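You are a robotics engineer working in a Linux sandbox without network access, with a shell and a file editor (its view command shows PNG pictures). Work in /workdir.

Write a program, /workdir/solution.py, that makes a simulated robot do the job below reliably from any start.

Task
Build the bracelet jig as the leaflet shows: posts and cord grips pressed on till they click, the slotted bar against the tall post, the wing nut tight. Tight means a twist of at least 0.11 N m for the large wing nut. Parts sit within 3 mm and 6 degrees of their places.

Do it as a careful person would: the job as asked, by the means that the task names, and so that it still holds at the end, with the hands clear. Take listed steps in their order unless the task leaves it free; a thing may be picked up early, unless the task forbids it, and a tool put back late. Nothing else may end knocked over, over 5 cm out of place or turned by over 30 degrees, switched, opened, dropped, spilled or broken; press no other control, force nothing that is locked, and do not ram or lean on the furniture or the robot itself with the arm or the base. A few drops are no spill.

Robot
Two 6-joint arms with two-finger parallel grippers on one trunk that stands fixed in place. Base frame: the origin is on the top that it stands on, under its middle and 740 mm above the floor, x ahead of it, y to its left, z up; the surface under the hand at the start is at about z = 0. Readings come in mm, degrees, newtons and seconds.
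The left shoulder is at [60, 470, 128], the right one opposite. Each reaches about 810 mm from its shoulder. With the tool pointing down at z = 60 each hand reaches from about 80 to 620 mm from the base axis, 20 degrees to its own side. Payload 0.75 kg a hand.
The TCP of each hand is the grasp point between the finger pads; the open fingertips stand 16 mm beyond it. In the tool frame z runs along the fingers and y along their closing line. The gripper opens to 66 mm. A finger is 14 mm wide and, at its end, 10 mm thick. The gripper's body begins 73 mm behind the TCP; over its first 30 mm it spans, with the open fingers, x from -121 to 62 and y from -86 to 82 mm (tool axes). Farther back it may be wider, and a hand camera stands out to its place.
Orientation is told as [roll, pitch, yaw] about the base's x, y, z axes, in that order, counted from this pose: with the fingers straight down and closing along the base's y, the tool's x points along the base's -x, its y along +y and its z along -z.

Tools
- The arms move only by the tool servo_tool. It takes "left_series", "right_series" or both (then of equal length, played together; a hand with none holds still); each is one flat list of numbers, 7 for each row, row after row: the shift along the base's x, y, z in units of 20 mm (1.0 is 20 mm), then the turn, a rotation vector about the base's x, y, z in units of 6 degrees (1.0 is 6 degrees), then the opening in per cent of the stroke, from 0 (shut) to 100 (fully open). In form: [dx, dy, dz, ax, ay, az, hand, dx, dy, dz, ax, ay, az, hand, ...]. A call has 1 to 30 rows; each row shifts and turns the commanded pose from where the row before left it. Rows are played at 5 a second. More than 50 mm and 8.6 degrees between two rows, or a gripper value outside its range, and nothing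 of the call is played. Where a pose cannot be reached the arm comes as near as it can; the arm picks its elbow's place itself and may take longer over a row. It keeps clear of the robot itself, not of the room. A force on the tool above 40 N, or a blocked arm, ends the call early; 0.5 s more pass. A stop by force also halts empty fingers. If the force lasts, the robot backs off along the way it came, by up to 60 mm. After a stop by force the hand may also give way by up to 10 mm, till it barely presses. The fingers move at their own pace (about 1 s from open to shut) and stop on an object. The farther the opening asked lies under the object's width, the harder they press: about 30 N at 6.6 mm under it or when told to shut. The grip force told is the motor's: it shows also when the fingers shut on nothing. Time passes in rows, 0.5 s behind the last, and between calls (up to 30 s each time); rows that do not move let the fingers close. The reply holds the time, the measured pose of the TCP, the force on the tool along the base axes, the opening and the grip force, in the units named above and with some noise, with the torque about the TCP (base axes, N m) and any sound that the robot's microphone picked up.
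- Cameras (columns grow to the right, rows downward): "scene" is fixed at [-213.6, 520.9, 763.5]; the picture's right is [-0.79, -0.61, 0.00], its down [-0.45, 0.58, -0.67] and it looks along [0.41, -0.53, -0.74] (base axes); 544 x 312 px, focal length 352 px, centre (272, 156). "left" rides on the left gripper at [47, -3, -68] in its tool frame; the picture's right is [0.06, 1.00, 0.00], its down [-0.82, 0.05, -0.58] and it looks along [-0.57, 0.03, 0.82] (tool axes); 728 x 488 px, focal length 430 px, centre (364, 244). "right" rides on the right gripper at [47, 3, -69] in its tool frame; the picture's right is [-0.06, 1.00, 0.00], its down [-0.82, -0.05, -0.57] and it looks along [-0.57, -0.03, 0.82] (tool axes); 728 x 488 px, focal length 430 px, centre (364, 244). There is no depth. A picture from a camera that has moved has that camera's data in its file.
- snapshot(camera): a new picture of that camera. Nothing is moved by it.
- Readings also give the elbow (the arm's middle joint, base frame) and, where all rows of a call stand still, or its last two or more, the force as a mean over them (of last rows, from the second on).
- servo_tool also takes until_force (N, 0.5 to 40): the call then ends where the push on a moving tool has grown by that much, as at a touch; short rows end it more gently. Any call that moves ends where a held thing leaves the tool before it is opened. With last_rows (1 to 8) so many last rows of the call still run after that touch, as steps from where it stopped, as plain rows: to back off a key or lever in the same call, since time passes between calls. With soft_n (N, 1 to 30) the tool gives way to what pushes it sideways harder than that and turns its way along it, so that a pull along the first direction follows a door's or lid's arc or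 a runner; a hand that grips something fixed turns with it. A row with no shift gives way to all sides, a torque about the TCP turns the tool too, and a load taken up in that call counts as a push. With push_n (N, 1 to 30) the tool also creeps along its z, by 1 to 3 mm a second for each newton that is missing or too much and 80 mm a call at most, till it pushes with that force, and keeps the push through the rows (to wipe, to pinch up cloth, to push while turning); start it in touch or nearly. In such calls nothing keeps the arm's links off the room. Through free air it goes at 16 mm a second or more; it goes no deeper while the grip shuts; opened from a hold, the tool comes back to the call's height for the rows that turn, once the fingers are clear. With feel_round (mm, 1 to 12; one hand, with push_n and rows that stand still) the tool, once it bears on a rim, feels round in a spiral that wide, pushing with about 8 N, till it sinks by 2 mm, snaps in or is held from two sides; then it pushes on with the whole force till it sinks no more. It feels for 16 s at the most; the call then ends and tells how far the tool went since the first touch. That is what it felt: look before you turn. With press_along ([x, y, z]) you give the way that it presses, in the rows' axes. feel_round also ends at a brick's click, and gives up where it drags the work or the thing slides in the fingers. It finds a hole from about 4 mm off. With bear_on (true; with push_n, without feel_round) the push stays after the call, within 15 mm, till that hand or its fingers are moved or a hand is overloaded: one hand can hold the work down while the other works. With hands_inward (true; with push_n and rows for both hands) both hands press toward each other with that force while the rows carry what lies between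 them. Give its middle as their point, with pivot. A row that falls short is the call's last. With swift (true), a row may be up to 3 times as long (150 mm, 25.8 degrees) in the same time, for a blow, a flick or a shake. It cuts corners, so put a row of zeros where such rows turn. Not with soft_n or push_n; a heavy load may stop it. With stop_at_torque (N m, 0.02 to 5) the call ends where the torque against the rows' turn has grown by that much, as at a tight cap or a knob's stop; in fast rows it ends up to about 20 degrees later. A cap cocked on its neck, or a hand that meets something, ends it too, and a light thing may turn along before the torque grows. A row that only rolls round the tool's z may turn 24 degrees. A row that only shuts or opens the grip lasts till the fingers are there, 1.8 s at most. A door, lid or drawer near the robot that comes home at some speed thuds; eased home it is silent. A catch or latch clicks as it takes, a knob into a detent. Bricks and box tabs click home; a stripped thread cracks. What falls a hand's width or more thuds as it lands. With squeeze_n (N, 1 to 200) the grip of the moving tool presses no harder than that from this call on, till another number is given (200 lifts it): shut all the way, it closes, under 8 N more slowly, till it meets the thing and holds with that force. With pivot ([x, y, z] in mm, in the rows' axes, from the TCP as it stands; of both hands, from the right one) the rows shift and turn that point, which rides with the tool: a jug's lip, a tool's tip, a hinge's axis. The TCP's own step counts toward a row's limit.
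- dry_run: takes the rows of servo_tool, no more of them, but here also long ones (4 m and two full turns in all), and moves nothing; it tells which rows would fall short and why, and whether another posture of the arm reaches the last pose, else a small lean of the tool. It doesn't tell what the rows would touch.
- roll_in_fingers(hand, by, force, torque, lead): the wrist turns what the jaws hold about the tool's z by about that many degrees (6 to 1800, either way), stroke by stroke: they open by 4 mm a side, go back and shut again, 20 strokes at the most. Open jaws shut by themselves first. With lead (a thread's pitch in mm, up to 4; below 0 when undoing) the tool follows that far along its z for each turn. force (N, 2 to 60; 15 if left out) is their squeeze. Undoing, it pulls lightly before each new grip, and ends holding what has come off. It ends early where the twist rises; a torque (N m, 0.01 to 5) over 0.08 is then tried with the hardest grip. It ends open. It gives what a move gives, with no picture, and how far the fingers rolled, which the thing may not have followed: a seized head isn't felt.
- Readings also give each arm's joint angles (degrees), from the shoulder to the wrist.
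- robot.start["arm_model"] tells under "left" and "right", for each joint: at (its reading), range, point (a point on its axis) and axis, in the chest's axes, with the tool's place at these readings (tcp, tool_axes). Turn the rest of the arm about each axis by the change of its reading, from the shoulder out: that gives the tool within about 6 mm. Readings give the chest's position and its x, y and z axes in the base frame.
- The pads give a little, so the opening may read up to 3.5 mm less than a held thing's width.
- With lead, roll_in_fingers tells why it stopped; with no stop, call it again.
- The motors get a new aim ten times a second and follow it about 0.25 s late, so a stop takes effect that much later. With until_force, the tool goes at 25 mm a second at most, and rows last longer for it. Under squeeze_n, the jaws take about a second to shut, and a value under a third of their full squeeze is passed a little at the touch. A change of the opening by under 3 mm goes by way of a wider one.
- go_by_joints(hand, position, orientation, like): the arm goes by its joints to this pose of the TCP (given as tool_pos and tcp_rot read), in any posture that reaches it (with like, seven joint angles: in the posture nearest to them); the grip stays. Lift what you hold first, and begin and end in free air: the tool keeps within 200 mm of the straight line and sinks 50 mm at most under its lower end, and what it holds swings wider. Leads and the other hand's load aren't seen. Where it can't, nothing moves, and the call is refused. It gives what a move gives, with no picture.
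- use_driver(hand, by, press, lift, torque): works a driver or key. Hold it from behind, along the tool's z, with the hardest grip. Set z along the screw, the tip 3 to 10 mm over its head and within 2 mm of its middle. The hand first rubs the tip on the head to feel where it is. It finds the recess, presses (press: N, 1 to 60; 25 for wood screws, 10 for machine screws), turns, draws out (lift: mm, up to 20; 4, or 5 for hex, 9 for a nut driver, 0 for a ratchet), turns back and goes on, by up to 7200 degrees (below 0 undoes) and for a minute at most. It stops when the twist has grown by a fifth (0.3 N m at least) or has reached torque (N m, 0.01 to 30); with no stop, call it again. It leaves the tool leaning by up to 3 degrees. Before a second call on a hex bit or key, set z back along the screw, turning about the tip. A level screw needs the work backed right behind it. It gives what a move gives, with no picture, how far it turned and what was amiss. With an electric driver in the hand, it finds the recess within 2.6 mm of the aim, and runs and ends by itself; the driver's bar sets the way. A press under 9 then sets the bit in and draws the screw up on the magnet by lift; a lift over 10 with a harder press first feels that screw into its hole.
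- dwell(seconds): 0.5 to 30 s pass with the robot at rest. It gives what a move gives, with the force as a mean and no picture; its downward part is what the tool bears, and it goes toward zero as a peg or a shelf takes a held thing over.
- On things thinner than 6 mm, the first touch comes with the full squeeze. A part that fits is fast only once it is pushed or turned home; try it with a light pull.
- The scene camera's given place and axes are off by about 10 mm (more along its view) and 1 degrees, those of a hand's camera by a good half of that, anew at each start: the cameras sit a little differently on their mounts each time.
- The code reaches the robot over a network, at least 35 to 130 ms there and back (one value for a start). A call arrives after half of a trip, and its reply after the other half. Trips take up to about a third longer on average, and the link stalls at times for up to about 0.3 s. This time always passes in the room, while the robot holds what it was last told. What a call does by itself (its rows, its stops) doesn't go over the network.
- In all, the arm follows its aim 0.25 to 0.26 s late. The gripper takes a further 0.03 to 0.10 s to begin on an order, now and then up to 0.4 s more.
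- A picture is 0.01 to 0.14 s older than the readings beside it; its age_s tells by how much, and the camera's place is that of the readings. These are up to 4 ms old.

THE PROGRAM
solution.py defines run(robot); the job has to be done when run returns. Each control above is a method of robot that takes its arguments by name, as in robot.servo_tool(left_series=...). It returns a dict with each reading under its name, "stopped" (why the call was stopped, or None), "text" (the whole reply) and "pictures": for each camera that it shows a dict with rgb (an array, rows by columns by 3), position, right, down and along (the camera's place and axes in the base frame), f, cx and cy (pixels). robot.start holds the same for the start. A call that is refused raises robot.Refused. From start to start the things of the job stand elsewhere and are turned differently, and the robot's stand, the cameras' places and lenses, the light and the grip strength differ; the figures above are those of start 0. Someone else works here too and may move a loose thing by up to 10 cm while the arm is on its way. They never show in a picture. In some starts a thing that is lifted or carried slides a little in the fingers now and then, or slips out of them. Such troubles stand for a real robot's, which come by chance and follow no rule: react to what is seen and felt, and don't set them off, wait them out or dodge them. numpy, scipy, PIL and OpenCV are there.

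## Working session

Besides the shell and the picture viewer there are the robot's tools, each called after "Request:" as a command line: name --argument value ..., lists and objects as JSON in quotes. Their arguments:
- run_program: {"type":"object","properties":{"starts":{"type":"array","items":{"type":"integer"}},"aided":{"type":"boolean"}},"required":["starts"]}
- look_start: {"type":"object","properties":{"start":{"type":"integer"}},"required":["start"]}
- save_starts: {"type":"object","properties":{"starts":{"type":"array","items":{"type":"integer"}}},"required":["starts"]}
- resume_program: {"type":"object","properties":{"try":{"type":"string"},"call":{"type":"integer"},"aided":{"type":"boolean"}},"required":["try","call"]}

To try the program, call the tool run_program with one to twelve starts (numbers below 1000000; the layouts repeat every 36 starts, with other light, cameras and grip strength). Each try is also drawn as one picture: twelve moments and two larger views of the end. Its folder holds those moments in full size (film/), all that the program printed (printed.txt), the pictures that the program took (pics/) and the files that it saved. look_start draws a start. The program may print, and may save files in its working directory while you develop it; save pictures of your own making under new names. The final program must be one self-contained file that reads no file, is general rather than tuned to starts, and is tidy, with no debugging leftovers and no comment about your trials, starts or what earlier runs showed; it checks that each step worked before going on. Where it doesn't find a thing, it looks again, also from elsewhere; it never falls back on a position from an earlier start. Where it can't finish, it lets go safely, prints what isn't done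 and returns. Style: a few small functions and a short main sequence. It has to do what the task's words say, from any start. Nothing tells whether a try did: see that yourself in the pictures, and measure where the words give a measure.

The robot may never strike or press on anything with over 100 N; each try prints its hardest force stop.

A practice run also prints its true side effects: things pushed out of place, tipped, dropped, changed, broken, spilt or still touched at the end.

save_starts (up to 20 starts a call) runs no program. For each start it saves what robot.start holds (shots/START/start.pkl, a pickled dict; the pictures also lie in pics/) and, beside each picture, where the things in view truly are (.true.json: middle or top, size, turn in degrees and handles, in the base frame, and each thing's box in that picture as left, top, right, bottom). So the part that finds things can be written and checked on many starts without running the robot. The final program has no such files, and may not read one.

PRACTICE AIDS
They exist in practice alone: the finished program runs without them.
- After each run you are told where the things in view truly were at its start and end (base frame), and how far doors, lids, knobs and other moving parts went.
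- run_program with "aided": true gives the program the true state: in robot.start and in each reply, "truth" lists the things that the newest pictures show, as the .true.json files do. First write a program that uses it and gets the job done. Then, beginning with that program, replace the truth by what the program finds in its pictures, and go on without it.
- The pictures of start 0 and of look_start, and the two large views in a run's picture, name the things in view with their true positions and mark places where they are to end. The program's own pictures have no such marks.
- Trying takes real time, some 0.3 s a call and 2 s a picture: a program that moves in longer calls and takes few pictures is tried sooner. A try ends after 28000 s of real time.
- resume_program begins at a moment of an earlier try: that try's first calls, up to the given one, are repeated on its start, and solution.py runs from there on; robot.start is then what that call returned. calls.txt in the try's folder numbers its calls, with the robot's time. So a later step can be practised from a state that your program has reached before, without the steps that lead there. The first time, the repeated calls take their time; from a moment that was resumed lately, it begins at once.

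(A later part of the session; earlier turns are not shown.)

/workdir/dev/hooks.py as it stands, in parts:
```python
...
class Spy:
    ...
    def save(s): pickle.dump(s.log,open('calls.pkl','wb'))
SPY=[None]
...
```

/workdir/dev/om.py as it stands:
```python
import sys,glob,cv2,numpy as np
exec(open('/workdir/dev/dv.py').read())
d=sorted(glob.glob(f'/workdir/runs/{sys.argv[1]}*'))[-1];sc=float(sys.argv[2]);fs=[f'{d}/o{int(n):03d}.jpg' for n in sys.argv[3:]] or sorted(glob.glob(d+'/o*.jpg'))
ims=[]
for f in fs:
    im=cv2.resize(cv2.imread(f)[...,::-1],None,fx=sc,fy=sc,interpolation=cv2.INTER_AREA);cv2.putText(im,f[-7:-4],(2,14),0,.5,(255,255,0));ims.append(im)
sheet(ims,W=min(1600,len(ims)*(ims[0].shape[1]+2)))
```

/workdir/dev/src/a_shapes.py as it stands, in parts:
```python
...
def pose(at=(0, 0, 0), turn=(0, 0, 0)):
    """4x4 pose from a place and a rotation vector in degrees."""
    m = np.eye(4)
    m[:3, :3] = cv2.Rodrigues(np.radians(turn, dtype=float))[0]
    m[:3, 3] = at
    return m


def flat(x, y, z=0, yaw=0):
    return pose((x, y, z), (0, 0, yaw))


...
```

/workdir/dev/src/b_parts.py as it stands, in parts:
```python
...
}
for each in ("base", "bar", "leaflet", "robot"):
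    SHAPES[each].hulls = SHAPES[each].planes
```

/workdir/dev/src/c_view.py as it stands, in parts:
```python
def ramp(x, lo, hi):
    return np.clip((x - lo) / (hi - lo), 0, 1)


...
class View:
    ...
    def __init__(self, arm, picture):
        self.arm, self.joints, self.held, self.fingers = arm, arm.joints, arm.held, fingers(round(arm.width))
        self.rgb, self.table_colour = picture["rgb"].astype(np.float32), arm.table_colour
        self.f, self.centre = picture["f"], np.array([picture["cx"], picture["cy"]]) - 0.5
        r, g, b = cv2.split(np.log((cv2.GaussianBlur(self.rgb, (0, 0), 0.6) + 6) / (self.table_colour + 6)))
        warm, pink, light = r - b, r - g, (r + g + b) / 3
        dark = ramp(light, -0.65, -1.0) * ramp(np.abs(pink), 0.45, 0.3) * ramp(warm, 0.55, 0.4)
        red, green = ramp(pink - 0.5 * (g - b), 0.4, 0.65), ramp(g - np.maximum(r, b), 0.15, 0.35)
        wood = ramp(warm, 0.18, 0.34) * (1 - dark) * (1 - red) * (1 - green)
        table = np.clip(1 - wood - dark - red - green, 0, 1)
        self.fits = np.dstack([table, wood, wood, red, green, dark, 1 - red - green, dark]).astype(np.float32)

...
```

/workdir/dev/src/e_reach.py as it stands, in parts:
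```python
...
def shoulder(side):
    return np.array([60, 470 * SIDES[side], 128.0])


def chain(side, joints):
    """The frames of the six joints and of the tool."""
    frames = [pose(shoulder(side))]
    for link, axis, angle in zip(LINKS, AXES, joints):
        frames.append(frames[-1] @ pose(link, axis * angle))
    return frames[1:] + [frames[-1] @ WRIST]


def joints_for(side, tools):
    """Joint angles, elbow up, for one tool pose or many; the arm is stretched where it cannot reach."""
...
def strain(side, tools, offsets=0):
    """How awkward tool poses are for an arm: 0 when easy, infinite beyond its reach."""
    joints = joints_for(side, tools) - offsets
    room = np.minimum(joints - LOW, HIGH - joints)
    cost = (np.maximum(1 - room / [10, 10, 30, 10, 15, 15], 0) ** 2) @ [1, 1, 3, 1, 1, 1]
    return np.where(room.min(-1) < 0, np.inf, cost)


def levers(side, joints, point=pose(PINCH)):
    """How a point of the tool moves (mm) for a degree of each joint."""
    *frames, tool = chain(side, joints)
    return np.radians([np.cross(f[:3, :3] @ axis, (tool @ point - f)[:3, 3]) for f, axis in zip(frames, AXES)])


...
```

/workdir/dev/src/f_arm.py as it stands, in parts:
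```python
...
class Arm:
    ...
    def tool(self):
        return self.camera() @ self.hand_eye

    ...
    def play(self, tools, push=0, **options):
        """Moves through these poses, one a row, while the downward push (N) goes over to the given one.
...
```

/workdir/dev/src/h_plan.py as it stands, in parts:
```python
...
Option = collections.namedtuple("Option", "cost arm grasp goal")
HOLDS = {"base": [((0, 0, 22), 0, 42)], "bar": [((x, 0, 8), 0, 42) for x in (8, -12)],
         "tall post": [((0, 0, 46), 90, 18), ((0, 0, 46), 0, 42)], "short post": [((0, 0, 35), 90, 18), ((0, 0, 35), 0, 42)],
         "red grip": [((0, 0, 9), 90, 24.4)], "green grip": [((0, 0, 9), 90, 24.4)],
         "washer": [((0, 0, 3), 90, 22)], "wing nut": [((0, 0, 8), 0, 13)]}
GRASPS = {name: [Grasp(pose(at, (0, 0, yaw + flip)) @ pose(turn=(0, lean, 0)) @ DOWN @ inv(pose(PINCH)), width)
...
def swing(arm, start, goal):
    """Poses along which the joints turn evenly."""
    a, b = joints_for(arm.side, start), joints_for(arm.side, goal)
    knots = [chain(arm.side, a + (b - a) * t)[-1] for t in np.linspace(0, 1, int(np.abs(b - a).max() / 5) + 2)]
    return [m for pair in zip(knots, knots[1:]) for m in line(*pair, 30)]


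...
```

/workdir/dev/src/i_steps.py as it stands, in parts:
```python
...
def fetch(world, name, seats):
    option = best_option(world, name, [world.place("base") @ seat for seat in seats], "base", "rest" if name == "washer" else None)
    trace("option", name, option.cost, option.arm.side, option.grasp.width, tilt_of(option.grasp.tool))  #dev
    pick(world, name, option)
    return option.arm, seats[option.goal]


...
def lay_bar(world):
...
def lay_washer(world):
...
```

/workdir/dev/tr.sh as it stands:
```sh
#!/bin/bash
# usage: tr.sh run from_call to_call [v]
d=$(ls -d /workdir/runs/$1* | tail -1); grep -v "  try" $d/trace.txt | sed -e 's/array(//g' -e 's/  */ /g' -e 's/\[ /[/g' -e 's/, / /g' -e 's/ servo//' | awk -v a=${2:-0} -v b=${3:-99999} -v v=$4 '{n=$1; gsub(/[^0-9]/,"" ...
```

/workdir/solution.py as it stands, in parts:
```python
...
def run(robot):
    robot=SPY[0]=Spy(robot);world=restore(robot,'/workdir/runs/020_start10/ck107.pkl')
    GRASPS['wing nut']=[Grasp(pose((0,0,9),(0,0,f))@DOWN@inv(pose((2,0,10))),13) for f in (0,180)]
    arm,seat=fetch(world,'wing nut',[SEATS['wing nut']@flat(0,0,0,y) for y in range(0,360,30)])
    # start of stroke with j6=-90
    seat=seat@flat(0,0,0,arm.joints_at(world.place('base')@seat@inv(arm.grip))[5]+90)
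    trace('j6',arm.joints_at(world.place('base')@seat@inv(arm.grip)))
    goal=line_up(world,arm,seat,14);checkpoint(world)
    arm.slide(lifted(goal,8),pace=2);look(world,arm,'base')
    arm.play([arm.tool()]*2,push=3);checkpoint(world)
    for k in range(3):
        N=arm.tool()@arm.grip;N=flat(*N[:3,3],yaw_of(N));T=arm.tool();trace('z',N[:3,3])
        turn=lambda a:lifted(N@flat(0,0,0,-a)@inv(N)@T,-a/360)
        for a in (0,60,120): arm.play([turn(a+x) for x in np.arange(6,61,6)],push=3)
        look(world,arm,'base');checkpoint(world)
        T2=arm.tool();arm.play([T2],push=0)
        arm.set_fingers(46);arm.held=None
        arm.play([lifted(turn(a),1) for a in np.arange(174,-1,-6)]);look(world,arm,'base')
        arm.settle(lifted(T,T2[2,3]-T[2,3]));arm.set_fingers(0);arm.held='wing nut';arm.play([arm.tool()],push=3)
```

Request:
resume_program --try "020_start10" --call 107 --aided true

```text
start 10: the program crashed; ended at 229 s after 16 calls; force stops 1, the hardest at 42 N; side effects: jk nut is still touched; picture: runs/021_start10/film.png
truly, at the start (base frame, mm): ruled jig base middle [243.0, -13.0, 27.0], turned -1.0 degrees; slotted jig bar middle [204.0, 145.0, 12.0], turned -88.0 degrees; nylon washer middle [225.0, -134.0, 18.0], turned -68.0 degrees; tall jig post middle [117.0, -225.0, 29.0], turned 122.0 degrees; large wing nut middle [308.0, -196.0, 8.0], turned 71.0 degrees; short jig post middle [40.0, 188.0, 23.0], turned 82.0 degrees; cord grip middle [103.0, 266.0, 12.0], turned -48.0 degrees; cord grip middle [207.0, -305.0, 12.0], turned 116.0 degrees; jig leaflet middle [502.0, 138.0, 133.0], turned -96.0 degrees; hardware rest middle [235.0, -159.0, 8.0], turned -68.0 degrees; masking tape roll middle [570.0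, 450.0, 12.0], turned -90.0 degrees
truly, at the end (base frame, mm): ruled jig base middle [240.0, -14.0, 27.0], turned -1.0 degrees; slotted jig bar middle [249.0, -14.0, 42.0], turned -1.0 degrees; nylon washer middle [284.0, -30.0, 43.0], turned -99.0 degrees; tall jig post middle [145.0, -13.0, 59.0], turned -1.0 degrees; large wing nut middle [280.0, -16.0, 67.0], turned -33.0 degrees; short jig post middle [40.0, 188.0, 23.0], turned 82.0 degrees; cord grip middle [103.0, 266.0, 12.0], turned -48.0 degrees; cord grip middle [207.0, -305.0, 12.0], turned 116.0 degrees; hardware rest middle [239.0, -157.0, 8.0], turned -68.0 degrees; jig leaflet middle [502.0, 138.0, 133.0], turned -96.0 degrees; sealed paste pot middle [550.0, 550.0, 42.0], turned -90.0 degrees; masking tape roll middle [570.0, 450.0, 12.0], turned -90.0 degrees
Traceback (most recent call last):
  File "solution.py", line 10, in run
    goal=line_up(world,arm,seat,14);checkpoint(world)
  File "/workdir/dev/src/i_steps.py", line 75, in line_up
    goal = look(world, arm, "base") @ seat @ inv(arm.grip)
           ~~~~^^^^^^^^^^^^^^^^^^^^
  File "/workdir/dev/src/i_steps.py", line 42, in look
    raise Trouble(f"the {name} is not where it was")
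<run_path>.Trouble: the base is not where it was
```

```bash
cd /workdir/dev; ./tr.sh 021 112 999 v | grep -v "left\|look"; python3 om.py 021 0.36
```

```text
 #112 r n1 d[1.7 1.6 0.1] -> [304.4 -194.1 46.1] [0.0 2.8 -102.7] F[1.6 1.8 3.2] Tz0.08 w28.6 
[113] truth largewingn:[308,-196,8]y71t0z[0,16]
 #114 r n2 d[0.4 0.5 -24.7] -> [305.8 -192.7 23.4] [-0.2 2.5 -102.7] F[1.2 1.8 4.0] Tz0.0 w28.6 
 #115 r n1 d[-1.2 -0.7 -2.1] -> [305.1 -193.4 20.1] [-0.4 2.1 -102.7] F[0.2 0.5 3.3] Tz-0.03 w28.6 
 #116 r n1 d[0. 0. 0.] -> [305.2 -193.8 19.8] [-0.4 2.0 -102.7] F[-0.3 0.0 2.9] Tz-0.02 w11.9 
[116] grip None 11.9 [-0.27 0.21 1.49 0.05 -0.16 -0.03]
 #117 r n2 d[2.7 3.3 34.4] -> [304.6 -194.2 43.9] [-0.6 1.7 -102.7] F[0.3 0.7 -6.5] Tz-0.01 w11.9 
[117] j6 [64.23 32.8 -16.58 1.38 72.4 -89.88]
[117] travel right [279.39 -17.69 94.81] 18
 #118 r n30 d[-5.3 112.7 35. ] -> [302.5 -80.1 84.5] [2.0 2.3 51.9] F[-5.7 -8.9 -1.7] Tz-0.08 w11.9 
 #119 r n20 d[-25.5 67.8 9.3] -> [278.2 -12.6 92.3] [1.3 0.0 153.6] F[-1.5 -4.6 -0.8] Tz-0.02 w11.9 
[120] held wing nut 0.82 [-0.73 -0.18 -1.56 -0.04 0.43 0.04]
[120] truth ruledjigba:[240,-14,27]y-1t0z[0,54] largewingn:[284,-18,80]y-33t2z[71,88]
[120] miss [3.99 -0.26 12.95 -2.47 -1.46 0.01]
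 #121 r n1 d[-2.1 0.8 -1.9] -> [275.6 -10.4 81.0] [-1.6 -1.0 153.5] F[7.1 14.3 0.0] Tz-0.01 w11.9 
 #122 r n1 d[-2.3 -1.3 -0.1] -> [274.6 -11.4 80.7] [-1.4 -1.1 153.4] F[5.2 10.0 -1.6] Tz-0.02 w11.9 
[123] held wing nut 0.78 [-0.47 -0.03 -0.66 0. 0.3 -0.24]
[123] truth ruledjigba:[240,-14,27]y-1t0z[0,54] largewingn:[280,-16,67]y-33t1z[59,76]
```

View /workdir/dev/m.png

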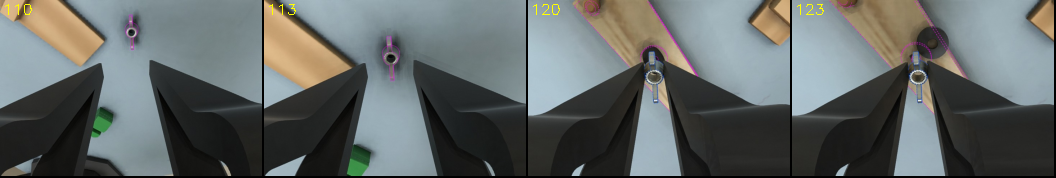

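```bash
cd /workdir/dev; python3 - <<'E'
p='/workdir/dev/src/h_plan.py';s=open(p).read()
s=s.replace('"washer": [((0, 0, 3), 90, 22)]','"washer": [((0, 0, 3.5), yaw, 22) for yaw in range(0, 180, 20)]').replace('((x, 0, 8), 0, 42)','((x, 0, 9.5), 0, 42)').replace('((0, 0, 9), 90, 24.4)','((0, 0, 11), 90, 24.4)')
open(p,'w').write(s)
p='/workdir/dev/src/b_parts.py';s=open(p).read()
s=s.replace('("base", "bar", "leaflet", "robot")','("base", "bar", "rest", "leaflet", "robot")')
open(p,'w').write(s)
p='/workdir/dev/src/i_steps.py';s=open(p).read()
s=s.replace(', "base", "rest" if name == "washer" else None)',', "base")')
open(p,'w').write(s)
p='/workdir/solution.py';s=open(p).read()
s=s.replace("020_start10/ck107.pkl')","017_start10/ck055.pkl');lay_bar(world);lay_washer(world)")
open(p,'w').write(s)
E
```

```text
(no output)
```

Request:
resume_program --try "017_start10" --call 55 --aided true

```text
start 10: the program crashed; ended at 175 s after 27 calls; force stops 0; side effects: none; picture: runs/022_start10/film.png
truly, at the start (base frame, mm): ruled jig base middle [243.0, -13.0, 27.0], turned -1.0 degrees; slotted jig bar middle [204.0, 145.0, 12.0], turned -88.0 degrees; nylon washer middle [225.0, -134.0, 18.0], turned -68.0 degrees; tall jig post middle [117.0, -225.0, 29.0], turned 122.0 degrees; large wing nut middle [308.0, -196.0, 8.0], turned 71.0 degrees; short jig post middle [40.0, 188.0, 23.0], turned 82.0 degrees; cord grip middle [103.0, 266.0, 12.0], turned -48.0 degrees; cord grip middle [207.0, -305.0, 12.0], turned 116.0 degrees; jig leaflet middle [502.0, 138.0, 133.0], turned -96.0 degrees; hardware rest middle [235.0, -159.0, 8.0], turned -68.0 degrees; masking tape roll middle [570.0, 450.0, 12.0], turned -90.0 degrees
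truly, at the end (base frame, mm): ruled jig base middle [241.0, -13.0, 27.0], turned 0.0 degrees; slotted jig bar middle [250.0, -14.0, 42.0], turned 0.0 degrees; nylon washer middle [225.0, -134.0, 18.0], turned -68.0 degrees; tall jig post middle [146.0, -13.0, 59.0], turned 0.0 degrees; short jig post middle [40.0, 188.0, 23.0], turned 82.0 degrees; cord grip middle [103.0, 266.0, 12.0], turned -48.0 degrees; hardware rest middle [235.0, -159.0, 8.0], turned -68.0 degrees; sealed paste pot middle [550.0, 550.0, 42.0], turned -90.0 degrees; jig leaflet middle [502.0, 138.0, 133.0], turned -96.0 degrees; masking tape roll middle [570.0, 450.0, 12.0], turned -90.0 degrees
Traceback (most recent call last):
  File "solution.py", line 4, in run
    robot=SPY[0]=Spy(robot);world=restore(robot,'/workdir/runs/017_start10/ck055.pkl');lay_bar(world);lay_washer(world)
                                                                                                      ~~~~~~~~~~^^^^^^^
  File "/workdir/dev/src/i_steps.py", line 135, in lay_washer
    arm, seat = fetch(world, "washer", [SEATS["washer"] @ flat(0, 0, 0, yaw) for yaw in range(0, 360, 30)])
                ~~~~~^^^^^^^^^^^^^^^^^^^^^^^^^^^^^^^^^^^^^^^^^^^^^^^^^^^^^^^^^^^^^^^^^^^^^^^^^^^^^^^^^^^^^^
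  File "/workdir/dev/src/i_steps.py", line 103, in fetch
    pick(world, name, option)
    ~~~~^^^^^^^^^^^^^^^^^^^^^
  File "/workdir/dev/src/i_steps.py", line 56, in pick
    m = look(world, arm, name)
  File "/workdir/dev/src/i_steps.py", line 42, in look
    raise Trouble(f"the {name} is not where it was")
<run_path>.Trouble: the washer is not where it was
```

```bash
cd /workdir/dev; ./tr.sh 022 0 999 | grep "grip\|option\|CHECK\|miss\|heard\|stop"; n=$(./tr.sh 022 | grep j6 | tr -d '[' | cut -d] -f1); ./tr.sh 022 $((n+4)) 999 v | grep -v "left\|look"
```

```text
[55] option bar 0.01 left 42 180.0
[62] grip None 40.9 [0.41 0.11 1.98 0.05 -0.03 -0.07]
[65] miss [2.7 49.37 18.27 1.42 -0.81 -0.65]
[70] miss [0.62 -0.48 -0.39 0.35 0.32 -0.01]
[78] CHECKPOINT
[78] option washer 1.82 right 22 180.0
[55] travel right [260. -470. 240.] 18
 #56 r n30 d[119.2 -459.1 99.5] -> [263.1 -459.6 248.7] [0.4 -2.4 7.3] F[5.6 1.3 2.9] Tz0.01 w31.1 
 #57 l n28 d[-56.7 -311.8 -158.3] -> [202.6 158.3 87.2] [-0.9 0.6 -82.7] F[-3.2 7.5 -0.4] Tz0.04 w58.2 
[58] truth slottedjig:[204,145,12]y-88t0z[0,23]
 #59 l n3 d[-0.1 0.8 -44.6] -> [202.3 155.2 46.7] [0.1 0.1 -83.1] F[0.5 -1.2 4.4] Tz0.03 w58.2 
[60] truth slottedjig:[204,145,12]y-88t0z[0,23]
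 #61 l n2 d[2. 0.8 -26.5] -> [203.8 155.5 18.9] [0.0 0.5 -83.1] F[0.9 -1.0 4.3] Tz0.03 w58.2 
 #62 l n1 d[0. 0. 0.] -> [203.8 155.8 18.2] [0.0 0.4 -82.9] F[0.9 -3.7 5.7] Tz0.02 w40.9 
[62] grip None 40.9 [0.41 0.11 1.98 0.05 -0.03 -0.07]
 #63 l n2 d[1.4 -3.9 33.4] -> [204.0 156.4 39.9] [-0.2 1.0 -82.9] F[0.5 -0.1 -6.7] Tz0.01 w40.9 
 #64 l n24 d[42.3 -115.9 45.2] -> [250.0 35.6 94.2] [2.1 -0.2 3.9] F[0.6 -0.6 2.8] Tz0.0 w40.9 
[65] held bar 0.91 [0.57 -0. -0.18 -0.55 0.12 0.1 ]
[65] truth ruledjigba:[242,-14,27]y0t0z[0,54] slottedjig:[259,35,87]y-1t2z[73,101]
[65] miss [2.7 49.37 18.27 1.42 -0.81 -0.65]
 #66 l n3 d[-2.2 -50.2 -1.4] -> [246.9 -10.9 87.3] [1.2 0.5 4.8] F[-5.4 13.9 -3.3] Tz-0.02 w40.9 
 #67 l n1 d[1.2 -0.9 -13.9] -> [247.3 -15.0 78.5] [0.8 0.7 4.4] F[0.8 -2.6 3.3] Tz0.01 w40.9 
 #68 l n1 d[-0.2 2.4 0.1] -> [246.8 -12.8 75.9] [1.2 1.3 4.4] F[-2.9 6.0 0.3] Tz-0.03 w40.9 
 #69 l n1 d[1.2 -1.9 -0.1] -> [247.4 -13.6 75.7] [0.9 1.1 4.7] F[1.3 -2.7 1.8] Tz0.04 w40.9 
[70] held bar 0.89 [0.03 0.01 -0.05 0.18 -0.11 -0.01]
[70] truth ruledjigba:[242,-14,27]y0t0z[0,54] slottedjig:[257,-15,69]y0t1z[57,81]
[70] miss [0.62 -0.48 -0.39 0.35 0.32 -0.01]
 #71 l n8 d[-1.6 0.7 -23.6] -> [247.4 -12.9 55.7] [0.1 0.8 4.7] F[0.2 -1.6 3.4] Tz0.0 w40.9 
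[72] held bar 0.92 [-1.05 -0.05 0.11 -0.28 -0.07 0. ]
[72] truth ruledjigba:[242,-14,27]y0t0z[0,54] slottedjig:[257,-14,49]y0t0z[37,61]
 #73 l n5 d[-8.1 1.1 -3.5] -> [241.7 -11.9 49.6] [1.1 0.7 4.9] F[2.9 -2.5 2.5] Tz0.02 w40.9 
 #74 l n2 d[-2. -2.3 -2.5] -> [241.1 -12.5 48.3] [0.8 0.7 4.8] F[4.3 -9.3 7.9] Tz-0.04 w40.9 
[75] held bar 0.91 [0.35 0.03 0.03 0.31 0.15 0.05]
[75] truth ruledjigba:[241,-13,27]y0t0z[0,54] slottedjig:[250,-14,42]y0t0z[30,53]
 #76 l n1 d[0. 0. 0.] -> [237.5 -13.2 46.5] [0.8 0.7 4.3] F[1.8 -4.9 2.2] Tz0.02 w54.7 
 #77 l n3 d[1. -2.7 61.6] -> [237.9 -15.2 89.5] [1.1 0.8 4.3] F[1.2 -1.4 -7.5] Tz-0.03 w54.7 
[78] truth ruledjigba:[241,-13,27]y0t0z[0,54]
[78] CHECKPOINT
[78] option washer 1.82 right 22 180.0
 #79 l n30 d[18. 487.2 141. ] -> [256.8 469.6 254.0] [-2.0 0.9 5.4] F[6.5 -0.3 2.8] Tz0.0 w54.7 
[79] travel right [220.65 -135.52 99.5 ] 18
 #80 r n30 d[40.4 197.2 -75.3] -> [297.9 -268.4 173.3] [-0.6 -1.4 114.1] F[-4.7 -4.7 -2.2] Tz0.0 w38.1 
 #81 r n20 d[-83.9 134.7 -73.2] -> [213.7 -136.0 100.1] [-0.8 -1.2 -175.5] F[-2.4 -6.6 0.0] Tz-0.05 w38.1 
[82] truth nylonwasher:[225,-134,18]y-68t0z[16,19]
```

```bash
cd /workdir/dev; ./tr.sh 022 82 999 | grep look; python3 - <<'E'
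import cv2,numpy as np,glob
a=cv2.imread('/workdir/runs/022_start10/o082.jpg')[40:200,270:440];b=cv2.imread(sorted(glob.glob('/workdir/runs/022_start10/pics/*right.png'))[-1])[40:200,270:440]
cv2.imwrite('m.png',cv2.resize(np.hstack([a,b]),None,fx=2.5,fy=2.5))
E
```

```text
[82] look washer ([0.02 1. ]) [0.63 0.31 -0.22 -0.01 0.01 -1.17]))
```

View /workdir/dev/m.png

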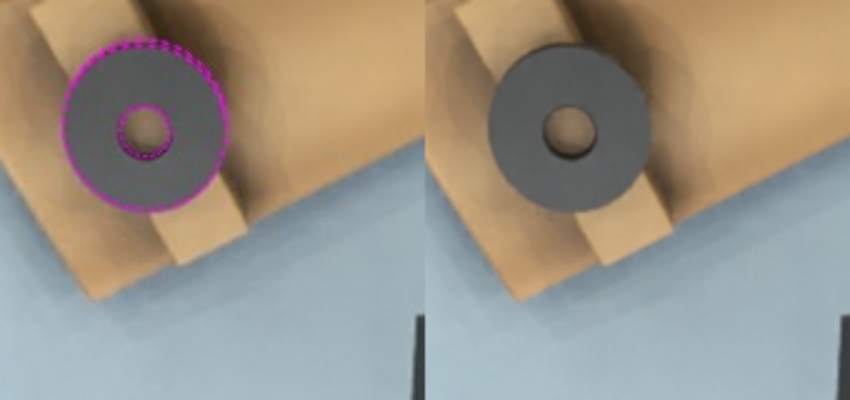

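```bash
cd /workdir/dev; python3 - <<'E'
p='/workdir/dev/src/c_view.py';s=open(p).read()
s=s.replace('''        dark = ramp(light, -0.65, -1.0) * ramp(np.abs(pink), 0.45, 0.3) * ramp(warm, 0.55, 0.4)
''','''        grey = ramp(light, -0.3, -0.55) * ramp(warm, 0.03, 0.12) * ramp(warm, 0.42, 0.3)
        dark = np.maximum(grey, ramp(light, -0.65, -1.0) * ramp(warm, 0.55, 0.4)) * ramp(np.abs(pink), 0.45, 0.3)
''')
open(p,'w').write(s)
E
```

```text
(no output)
```

Request:
resume_program --try "017_start10" --call 55 --aided true

```text
start 10: the program crashed; ended at 283 s after 91 calls; force stops 0; side effects: none; picture: runs/023_start10/film.png
truly, at the start (base frame, mm): ruled jig base middle [243.0, -13.0, 27.0], turned -1.0 degrees; slotted jig bar middle [204.0, 145.0, 12.0], turned -88.0 degrees; nylon washer middle [225.0, -134.0, 18.0], turned -68.0 degrees; tall jig post middle [117.0, -225.0, 29.0], turned 122.0 degrees; large wing nut middle [308.0, -196.0, 8.0], turned 71.0 degrees; short jig post middle [40.0, 188.0, 23.0], turned 82.0 degrees; cord grip middle [103.0, 266.0, 12.0], turned -48.0 degrees; cord grip middle [207.0, -305.0, 12.0], turned 116.0 degrees; jig leaflet middle [502.0, 138.0, 133.0], turned -96.0 degrees; hardware rest middle [235.0, -159.0, 8.0], turned -68.0 degrees; masking tape roll middle [570.0, 450.0, 12.0], turned -90.0 degrees
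truly, at the end (base frame, mm): ruled jig base middle [242.0, -6.0, 27.0], turned -13.0 degrees; slotted jig bar middle [252.0, -8.0, 42.0], turned -14.0 degrees; nylon washer middle [282.0, -15.0, 43.0], turned -119.0 degrees; tall jig post middle [149.0, 15.0, 59.0], turned -13.0 degrees; large wing nut middle [283.0, -15.0, 57.0], turned -30.0 degrees; short jig post middle [40.0, 188.0, 23.0], turned 82.0 degrees; cord grip middle [103.0, 266.0, 12.0], turned -48.0 degrees; cord grip middle [207.0, -305.0, 12.0], turned 116.0 degrees; hardware rest middle [235.0, -158.0, 8.0], turned -68.0 degrees; jig leaflet middle [502.0, 138.0, 133.0], turned -96.0 degrees; sealed paste pot middle [550.0, 550.0, 42.0], turned -90.0 degrees; masking tape roll middle [570.0, 450.0, 12.0], turned -90.0 degrees
Traceback (most recent call last):
  File "solution.py", line 20, in run
    arm.play([lifted(turn(a),1) for a in np.arange(174,-1,-6)]);look(world,arm,'base')
                                                                ~~~~^^^^^^^^^^^^^^^^^^
  File "/workdir/dev/src/i_steps.py", line 42, in look
    raise Trouble(f"the {name} is not where it was")
<run_path>.Trouble: the base is not where it was
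```

```bash
cd /workdir/dev; ./tr.sh 023 78 999 | grep "grip\|option\|CHECK\|miss\|heard\|stop"; n=$(./tr.sh 023 | grep j6 | tr -d '[' | cut -d] -f1); [ -n "$n" ] && ./tr.sh 023 $((n+4)) 999 v | grep -v "left\|look"
```

```text
[80] CHECKPOINT
[80] option washer 1.82 right 22 180.0
[92] grip None 20.5 [0.59 0.5 -0.81 0.39 0.34 0.05]
[95] miss [1.5 1.62 18. -0.03 -0.03 -0.39]
[101] miss [0.29 0.06 1.15 -0.23 -0.26 -0.02]
[106] CHECKPOINT
[106] option wing nut 2.05 right 13 180.0
[116] grip None 11.7 [-0.84 -0.3 1.08 -0.01 0.22 0.11]
[120] miss [1.33 1.31 12.12 -2.85 -1.22 -0.2 ]
[123] miss [-0.51 -0.12 0.68 -0.06 -0.15 -0.04]
[123] CHECKPOINT
[126] CHECKPOINT
[130] CHECKPOINT
[142] CHECKPOINT
 #121 r n1 d[-0.8 -2. -1. ] -> [278.0 -8.8 79.8] [-2.2 -0.6 153.8] F[6.8 13.3 -0.5] Tz0.03 w11.7 
 #122 r n1 d[-0.3 -2.4 -0.1] -> [277.9 -9.8 80.5] [-2.2 -0.9 153.9] F[6.2 13.1 -1.4] Tz0.04 w11.7 
[123] held wing nut 0.84 [-0.02 -0.03 -0.11 -0.16 -0.08 0.08]
[123] truth ruledjigba:[243,-14,27]y0t0z[0,54] largewingn:[284,-15,67]y-32t0z[59,75]
[123] miss [-0.51 -0.12 0.68 -0.06 -0.15 -0.04]
[123] CHECKPOINT
 #124 r n4 d[0.5 -0.4 -20.2] -> [277.6 -10.5 74.8] [-2.3 -0.9 154.0] F[0.5 1.3 3.8] Tz-0.01 w11.7 
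[125] held wing nut 0.87 [0.13 -0.01 0.11 -0.13 -0.18 -0.17]
[125] truth ruledjigba:[243,-14,27]y0t0z[0,54] largewingn:[284,-15,61]y-32t1z[53,69]
 #126 r n2 d[-0.6 -1.2 -4.5] -> [277.5 -10.6 71.7] [-2.0 -0.9 154.0] F[-0.1 0.9 4.8] Tz-0.07 w11.7 
[126] CHECKPOINT
[126] z [281.87 -17.49 49.18]
 #127 r n10 d[2.7 2.2 2.5] -> [279.3 -11.8 71.4] [-0.7 0.4 93.9] F[-4.7 -10.6 0.3] Tz0.01 w11.7 
 #128 r n10 d[1.4 1.2 -0.1] -> [281.7 -9.3 71.2] [-0.7 0.0 34.3] F[-5.6 -11.4 1.9] Tz0.07 w11.7 
 #129 r n10 d[-0.6 -3.2 10.8] -> [281.2 -14.9 72.0] [-0.2 0.2 -26.4] F[-0.5 -3.0 -3.1] Tz0.03 w11.6 
[130] held wing nut 0.76 [0.14 -0.08 0.06 -0.98 0.44 1.86]
[130] truth ruledjigba:[242,-15,27]y-5t0z[0,54] largewingn:[284,-18,58]y149t0z[50,66]
[130] CHECKPOINT
 #131 r n1 d[0.5 1. 4.5] -> [282.1 -14.2 74.3] [-0.2 0.0 -26.5] F[-0.1 0.7 -4.7] Tz0.0 w11.6 
 #132 r n1 d[0. 0. 0.] -> [282.0 -13.7 74.6] [-0.1 0.2 -26.5] F[4.2 6.4 -0.9] Tz0.05 w45.6 
 #133 r n30 d[-4.6 3.2 -1.8] -> [278.7 -9.8 76.8] [0.7 -1.2 153.6] F[5.4 10.0 -0.6] Tz-0.04 w45.6 
[134] truth ruledjigba:[243,-14,27]y-5t0z[0,54]
 #135 r n1 d[-2. -0.4 -4.6] -> [277.1 -11.1 67.5] [-1.5 -0.8 154.6] F[6.9 14.6 -1.1] Tz-0.03 w45.6 
 #136 r n1 d[0.8 1. 6.5] -> [277.4 -11.1 69.9] [-1.6 -0.6 153.6] F[0.8 2.1 -5.2] Tz-0.04 w45.6 
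 #137 r n1 d[0. 0. 0.] -> [277.3 -10.9 71.3] [-1.6 -0.6 153.6] F[0.3 1.4 -0.3] Tz0.02 w11.6 
 #138 r n1 d[-0.5 -1. -4.6] -> [277.2 -11.0 71.1] [-1.6 -0.6 153.5] F[-0.8 -0.2 0.5] Tz0.0 w11.6 
[138] z [281.75 -18.26 48.67]
 #139 r n10 d[2.5 0.1 -12.7] -> [279.8 -10.0 70.6] [-0.7 0.3 94.0] F[-4.5 -11.4 0.4] Tz0.05 w11.6 
 #140 r n10 d[2. -1.3 11. ] -> [280.9 -11.7 72.0] [-0.1 0.1 33.4] F[1.9 4.4 0.4] Tz0.0 w11.6 
 #141 r n10 d[0.6 -2.4 -1.4] -> [281.6 -12.6 70.8] [0.4 0.7 -26.4] F[2.7 3.6 0.8] Tz0.06 w11.5 
[142] held wing nut 0.81 [1.25 -0.1 -0.05 -0.06 0.64 2.01]
[142] truth ruledjigba:[242,-6,27]y-13t0z[0,54] largewingn:[283,-15,57]y-29t0z[49,65]
[142] CHECKPOINT
 #143 r n1 d[0.5 1. 4.5] -> [281.3 -13.0 70.9] [0.4 0.6 -27.0] F[7.7 14.9 -0.2] Tz0.0 w11.5 
 #144 r n1 d[0. 0. 0.] -> [281.1 -12.8 70.5] [0.6 0.7 -27.0] F[7.5 14.6 -1.2] Tz0.0 w45.4 
 #145 r n30 d[-4.7 1.8 1.7] -> [277.7 -11.9 72.9] [1.4 -0.8 153.6] F[7.5 15.4 -0.4] Tz0.01 w45.4 
[146] truth ruledjigba:[242,-6,27]y-13t0z[0,54]
```

```bash
cd /workdir/dev; cat > an10.py <<'E'
exec(open('/workdir/dev/dv.py').read())
for s in range(0,36,4):
    st=pickle.load(open(f'/workdir/shots/{s}/start.pkl','rb'))
    print(s,*[f"{st[a+'_tool_pos']} {st[a+'_tcp_rot']} j{np.array(st[a+'_joint angles'])[[0,1,3]]}" for a in SIDES])
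E
python3 an10.py; cp ../solution.py exp3.py; cat > ../solution.py <<'E'
import glob
for f in sorted(glob.glob('/workdir/dev/src/*.py'))+['/workdir/dev/hooks.py']: exec(compile(open(f).read(),f,'exec'))
def run(robot):
    robot=SPY[0]=Spy(robot);A=[Arm(robot,s) for s in SIDES];rng=np.random.default_rng(1)
    for a in A[::-1]: a.play(swing(a,a.tool(),flat(260,470*SIDES[a.side],240)@DOWN))
    for a in A:
        k=0
        while k<14:
            T=flat(rng.uniform(110,300),rng.uniform(-80,330)*SIDES[a.side],rng.uniform(130,190),rng.uniform(-120,120))@pose(turn=(0,rng.uniform(-20,20),0))@DOWN
            if strain(a.side,T)>1.5 or T[0,3]<170 and abs(T[1,3])<150: continue
            k+=1;a.play(swing(a,a.tool(),T))
            q=a.joints+0
            for s in (1,-1): a.play([chain(a.side,q+s*np.array([1,1,1,1,1,1])*t)[-1] for t in (.5,1)])
        a.play(swing(a,a.tool(),flat(260,470*SIDES[a.side],240)@DOWN))
    robot.log.insert(0,{k:v for k,v in robot.start.items() if k!='pictures'});robot.save()
E
```

```text
0 [334.2, 251.2, 227.0] [0.6, 0.6, -0.2] j[38.6 -1.1 91.6] [287.6, -25.2, 225.2] [-0.8, 0.5, 0.2] j[62.8 32.9 42.1]
4 [287.9, 8.5, 225.1] [0.8, 0.5, -0.3] j[63.7 39.3 30.8] [418.8, -338.0, 226.7] [-0.4, 0.7, 0.0] j[20.3  4.9 84.2]
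8 [330.5, 123.2, 258.5] [0.7, 0.5, -0.3] j[52.  18.1 59.7] [317.1, -154.5, 225.7] [-0.6, 0.5, 0.2] j[50.8  9.9 77.8]
12 [301.3, 185.3, 294.7] [0.7, 0.5, -0.2] j[49.7  4.9 71.1] [350.4, -46.1, 223.7] [-0.8, 0.6, 0.2] j[55.6 38.8 31.9]
16 [396.6, 469.2, 270.3] [0.1, 0.7, 0.0] j[ 0.2 -3.4 85.9] [360.3, -453.2, 275.6] [-0.2, 0.7, 0.0] j[  3.3 -10.1  92.1]
20 [327.1, 131.3, 224.6] [0.7, 0.6, -0.3] j[51.7 15.1 70.7] [332.2, -120.4, 264.7] [-0.7, 0.5, 0.2] j[52.1 19.3 56.7]
24 [339.4, 95.2, 225.7] [0.8, 0.6, -0.3] j[53.3 23.6 57.6] [312.2, -164.2, 227.0] [-0.5, 0.6, 0.3] j[50.4  7.7 80.5]
28 [320.7, 146.0, 225.1] [0.8, 0.6, -0.3] j[51.2 11.8 75.3] [298.3, -188.9, 261.9] [-0.5, 0.5, 0.2] j[49.7  2.6 80.4]
32 [356.8, 216.4, 225.9] [0.5, 0.7, -0.2] j[40.5  6.5 82.3] [336.7, -102.5, 225.0] [-0.5, 0.5, 0.2] j[53.  21.5 61. ]
```

Request:
run_program --starts '[10,7]' --aided true

```text
start 10: the program ran to its end; ended at 219 s after 92 calls; force stops 0; side effects: none; picture: runs/024_start10/film.png
truly, at the start (base frame, mm): ruled jig base middle [243.0, -13.0, 27.0], turned -1.0 degrees; slotted jig bar middle [204.0, 145.0, 12.0], turned -88.0 degrees; nylon washer middle [225.0, -134.0, 18.0], turned -68.0 degrees; tall jig post middle [117.0, -225.0, 29.0], turned 122.0 degrees; large wing nut middle [308.0, -196.0, 8.0], turned 71.0 degrees; short jig post middle [40.0, 188.0, 23.0], turned 82.0 degrees; cord grip middle [103.0, 266.0, 12.0], turned -48.0 degrees; cord grip middle [207.0, -305.0, 12.0], turned 116.0 degrees; jig leaflet middle [502.0, 138.0, 133.0], turned -96.0 degrees; hardware rest middle [235.0, -159.0, 8.0], turned -68.0 degrees; masking tape roll middle [570.0, 450.0, 12.0], turned -90.0 degrees
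truly, at the end (base frame, mm): ruled jig base middle [243.0, -13.0, 27.0], turned -1.0 degrees; slotted jig bar middle [204.0, 145.0, 12.0], turned -88.0 degrees; nylon washer middle [225.0, -134.0, 18.0], turned -68.0 degrees; tall jig post middle [117.0, -225.0, 29.0], turned 122.0 degrees; short jig post middle [40.0, 188.0, 23.0], turned 82.0 degrees; cord grip middle [103.0, 266.0, 12.0], turned -48.0 degrees; cord grip middle [207.0, -305.0, 12.0], turned 116.0 degrees; sealed paste pot middle [550.0, 550.0, 42.0], turned -90.0 degrees; hardware rest middle [235.0, -159.0, 8.0], turned -68.0 degrees; masking tape roll middle [570.0, 450.0, 12.0], turned -90.0 degrees; jig leaflet middle [502.0, 138.0, 133.0], turned -96.0 degrees

start 7: the program ran to its end; ended at 211 s after 92 calls; force stops 0; side effects: none; picture: runs/024_start7/film.png
truly, at the start (base frame, mm): ruled jig base middle [210.0, -50.0, 27.0], turned 90.0 degrees; slotted jig bar middle [121.0, -54.0, 12.0], turned -110.0 degrees; nylon washer middle [86.0, 119.0, 18.0], turned 62.0 degrees; tall jig post middle [288.0, -22.0, 29.0], turned -110.0 degrees; large wing nut middle [68.0, 269.0, 8.0], turned -178.0 degrees; short jig post middle [194.0, -245.0, 23.0], turned -63.0 degrees; cord grip middle [101.0, -311.0, 12.0], turned 13.0 degrees; cord grip middle [187.0, 157.0, 12.0], turned -54.0 degrees; hardware rest middle [99.0, 142.0, 8.0], turned 62.0 degrees
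truly, at the end (base frame, mm): ruled jig base middle [210.0, -50.0, 27.0], turned 90.0 degrees; slotted jig bar middle [121.0, -54.0, 12.0], turned -110.0 degrees; nylon washer middle [86.0, 119.0, 18.0], turned 62.0 degrees; tall jig post middle [288.0, -22.0, 29.0], turned -110.0 degrees; large wing nut middle [68.0, 269.0, 8.0], turned -178.0 degrees; short jig post middle [194.0, -245.0, 23.0], turned -63.0 degrees; cord grip middle [101.0, -311.0, 12.0], turned 13.0 degrees; cord grip middle [187.0, 157.0, 12.0], turned -54.0 degrees; hardware rest middle [99.0, 142.0, 8.0], turned 62.0 degrees
```

```bash
cd /workdir/dev; cat > an11.py <<'E'
exec(open('/workdir/dev/dv.py').read())
from scipy.optimize import least_squares
def rd(r,s):
    m=pose(r[s+'_tool_pos']);m[:3,:3]=Rotation.from_euler('xyz',r[s+'_tcp_rot'],degrees=True).as_matrix();return m@DOWN
for f in sorted(glob.glob('/workdir/runs/024*/calls.pkl')):
  L=pickle.load(open(f,'rb'))
  for s in SIDES:
    C=pose(L[0][s+'_tool_pos'])@DOWN;q0=joints_for(s,rd(L[0],s));E=[]
    for n,k,r in L[1:]:
        if s+'_series' not in k: continue
        R=np.reshape(k[s+'_series'],(-1,7))
        if r['stopped'] or 'short by' in r['text']: print('cut',r['text'][-200:]);break
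        for x in R: C=C.copy();C[:3,3]+=x[:3]*20;C[:3,:3]=pose(turn=x[3:6]*6)[:3,:3]@C[:3,:3]
        if len(R)==2: E.append((C,joints_for(s,rd(r,s))))
    E=E[-28:];Cs=np.array([e[0] for e in E]);Q=np.array([e[1] for e in E])
    def feats(q):
        F=chain(s,q);w=F[4][:3,3]-shoulder(s);el=F[2][:3,3]-shoulder(s);T=F[-1]
        lv=lambda p:-np.degrees(levers(s,q,pose(p))[:,2])
        return lv((0,0,-120)),lv((-50,0,-120))-lv((0,0,-120)),np.hypot(*el[:2])
    X=np.array([feats(q)[0] for q in Q]);X2=np.array([feats(q)[1] for q in Q]);sg=np.tile([1,-1],14)[:,None]
    def res(p):
        C=Cs.copy();C[:,:3,3]+=p[:3];e=Q-joints_for(s,C)
        return (e-X*p[3:9]/1000-X2*p[9:15]/1000+sg*(p[15:21]+np.eye(6)[1]*p[21]*(X[:,1:2]-400)/1000))
    o=least_squares(lambda p:np.r_[res(p).ravel(),p*1e-3],np.zeros(22));p=o.x
    print(f[14:25],s,'d',p[:3],'sag/m',p[3:9],'x',p[9:15],'dead',p[15:22],'res',res(p).std(0))
    C=pose(L[0][s+'_tool_pos']+p[:3])@DOWN;print('    start',q0-joints_for(s,C),feats(q0)[0]*p[3:9]/1000)
E
python3 an11.py
```

```text
024_start10 left d [0.14 0.49 7.08] sag/m [-0.    2.    2.02 21.98  4.73 -0.  ] x [ -0.     0.26   1.8  -11.36  -3.16 -61.87] dead [-0.01  0.17  0.14  0.07  0.05  0.05  0.08] res [0.21 0.68 0.4  0.22 0.28 0.27]
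    start [-0.08  0.59  0.53  0.05 -0.26  0.22] [-0.    0.84  0.6  -0.   -0.01 -0.  ]
024_start10 right d [1.21 0.56 4.81] sag/m [-0.    1.6   2.29  4.82  7.18  0.  ] x [ -0.    -4.67  -1.63  -5.02   4.6  -24.82] dead [-0.1  -0.22 -0.09 -0.01 -0.02 -0.11 -1.52] res [0.25 0.69 0.57 0.2  0.37 0.31]
    start [ 0.05  0.06  0.86  0.06 -0.22 -0.14] [ 0.    0.6   0.67 -0.   -0.01 -0.  ]
024_start7/ left d [1.22 0.49 7.71] sag/m [-0.    1.89  2.07 24.02 12.19 -0.  ] x [ -0.    -0.61   1.35 -10.36  -1.28 -41.96] dead [0.04 0.2  0.07 0.02 0.07 0.05 0.29] res [0.22 0.64 0.43 0.19 0.36 0.3 ]
    start [-0.17  0.38  0.94 -0.01 -0.54  0.14] [-0.    0.8   0.62  0.   -0.01  0.  ]
024_start7/ right d [ 0.79 -0.58  7.67] sag/m [ 0.    2.44  1.65  0.85  6.09 -0.  ] x [  0.    -3.84   3.01  -5.49  -6.62 -33.17] dead [-0.03 -0.24 -0.07 -0.06 -0.07 -0.06 -1.04] res [0.16 0.66 0.42 0.2  0.36 0.25]
    start [ 0.17  0.49  0.82 -0.06 -0.46 -0.04] [-0.    0.97  0.49  0.   -0.01  0.  ]
```

```bash
cd /workdir/dev; python3 - <<'E'
s=open('an11.py').read()
s=s.replace("        for x in R:","        C0=C\n        for x in R:").replace("if len(R)==2: E.append((C,joints_for(s,rd(r,s))))","if len(R)==2 and np.abs(R[:,3:6]).sum()<1.5 and np.abs(R[:,:3]).sum()<3: E.append((C,joints_for(s,rd(r,s)),np.sign(joints_for(s,C)-joints_for(s,C0))))").replace("E=E[-28:];","").replace("sg=np.tile([1,-1],14)[:,None]","sg=np.array([e[2] for e in E])").replace("p*1e-3]","p*.02*(np.arange(22)>2)]")
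open('an11.py','w').write(s)
E
python3 an11.py
```

```text
024_start10 left d [-0.23  0.39  6.22] sag/m [ 0.    1.25  1.54 14.88  5.12  0.  ] x [ 0.   -2.99  3.28 -9.53 -3.35 -1.09] dead [ 0.08  0.32  0.41  0.19  0.14 -0.08 -0.94] res [0.2  0.14 0.18 0.14 0.14 0.25]
    start [-0.03  0.63  0.31  0.05 -0.08  0.27] [ 0.    0.53  0.46 -0.   -0.01  0.  ]
024_start10 right d [1.3  0.59 1.76] sag/m [ 0.    1.02 18.4   8.35 -0.7   0.  ] x [-0.   -1.65  1.09 -7.03  3.5  -9.22] dead [ 0.01  0.61  5.5  -0.06 -0.31  0.18 -1.26] res [0.21 0.26 0.43 0.14 0.33 0.2 ]
    start [ 0.06  0.17  0.13  0.06  0.41 -0.13] [-0.    0.38  5.41 -0.    0.   -0.  ]
024_start7/ left d [0.73 0.28 7.42] sag/m [-0.    1.38  1.85 15.87  6.22 -0.  ] x [ 0.   -1.79  2.5  -9.42 -0.92  2.53] dead [ 0.14  0.43  0.31  0.17  0.3  -0.05  0.09] res [0.21 0.12 0.23 0.14 0.24 0.29]
    start [-0.1   0.42  0.84 -0.01 -0.47  0.2 ] [-0.    0.58  0.55  0.   -0.01  0.  ]
024_start7/ right d [-0.51 -0.46  8.22] sag/m [0.   0.66 6.47 2.34 1.47 0.  ] x [ -0.    -4.06   5.16  -8.33  -6.25 -11.49] dead [ 0.15 -0.14  1.81  0.13  0.38  0.56 -0.61] res [0.2  0.21 0.33 0.12 0.34 0.25]
    start [ 0.03  0.66  0.69 -0.06 -0.51 -0.17] [-0.    0.26  1.93  0.   -0.   -0.  ]
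```

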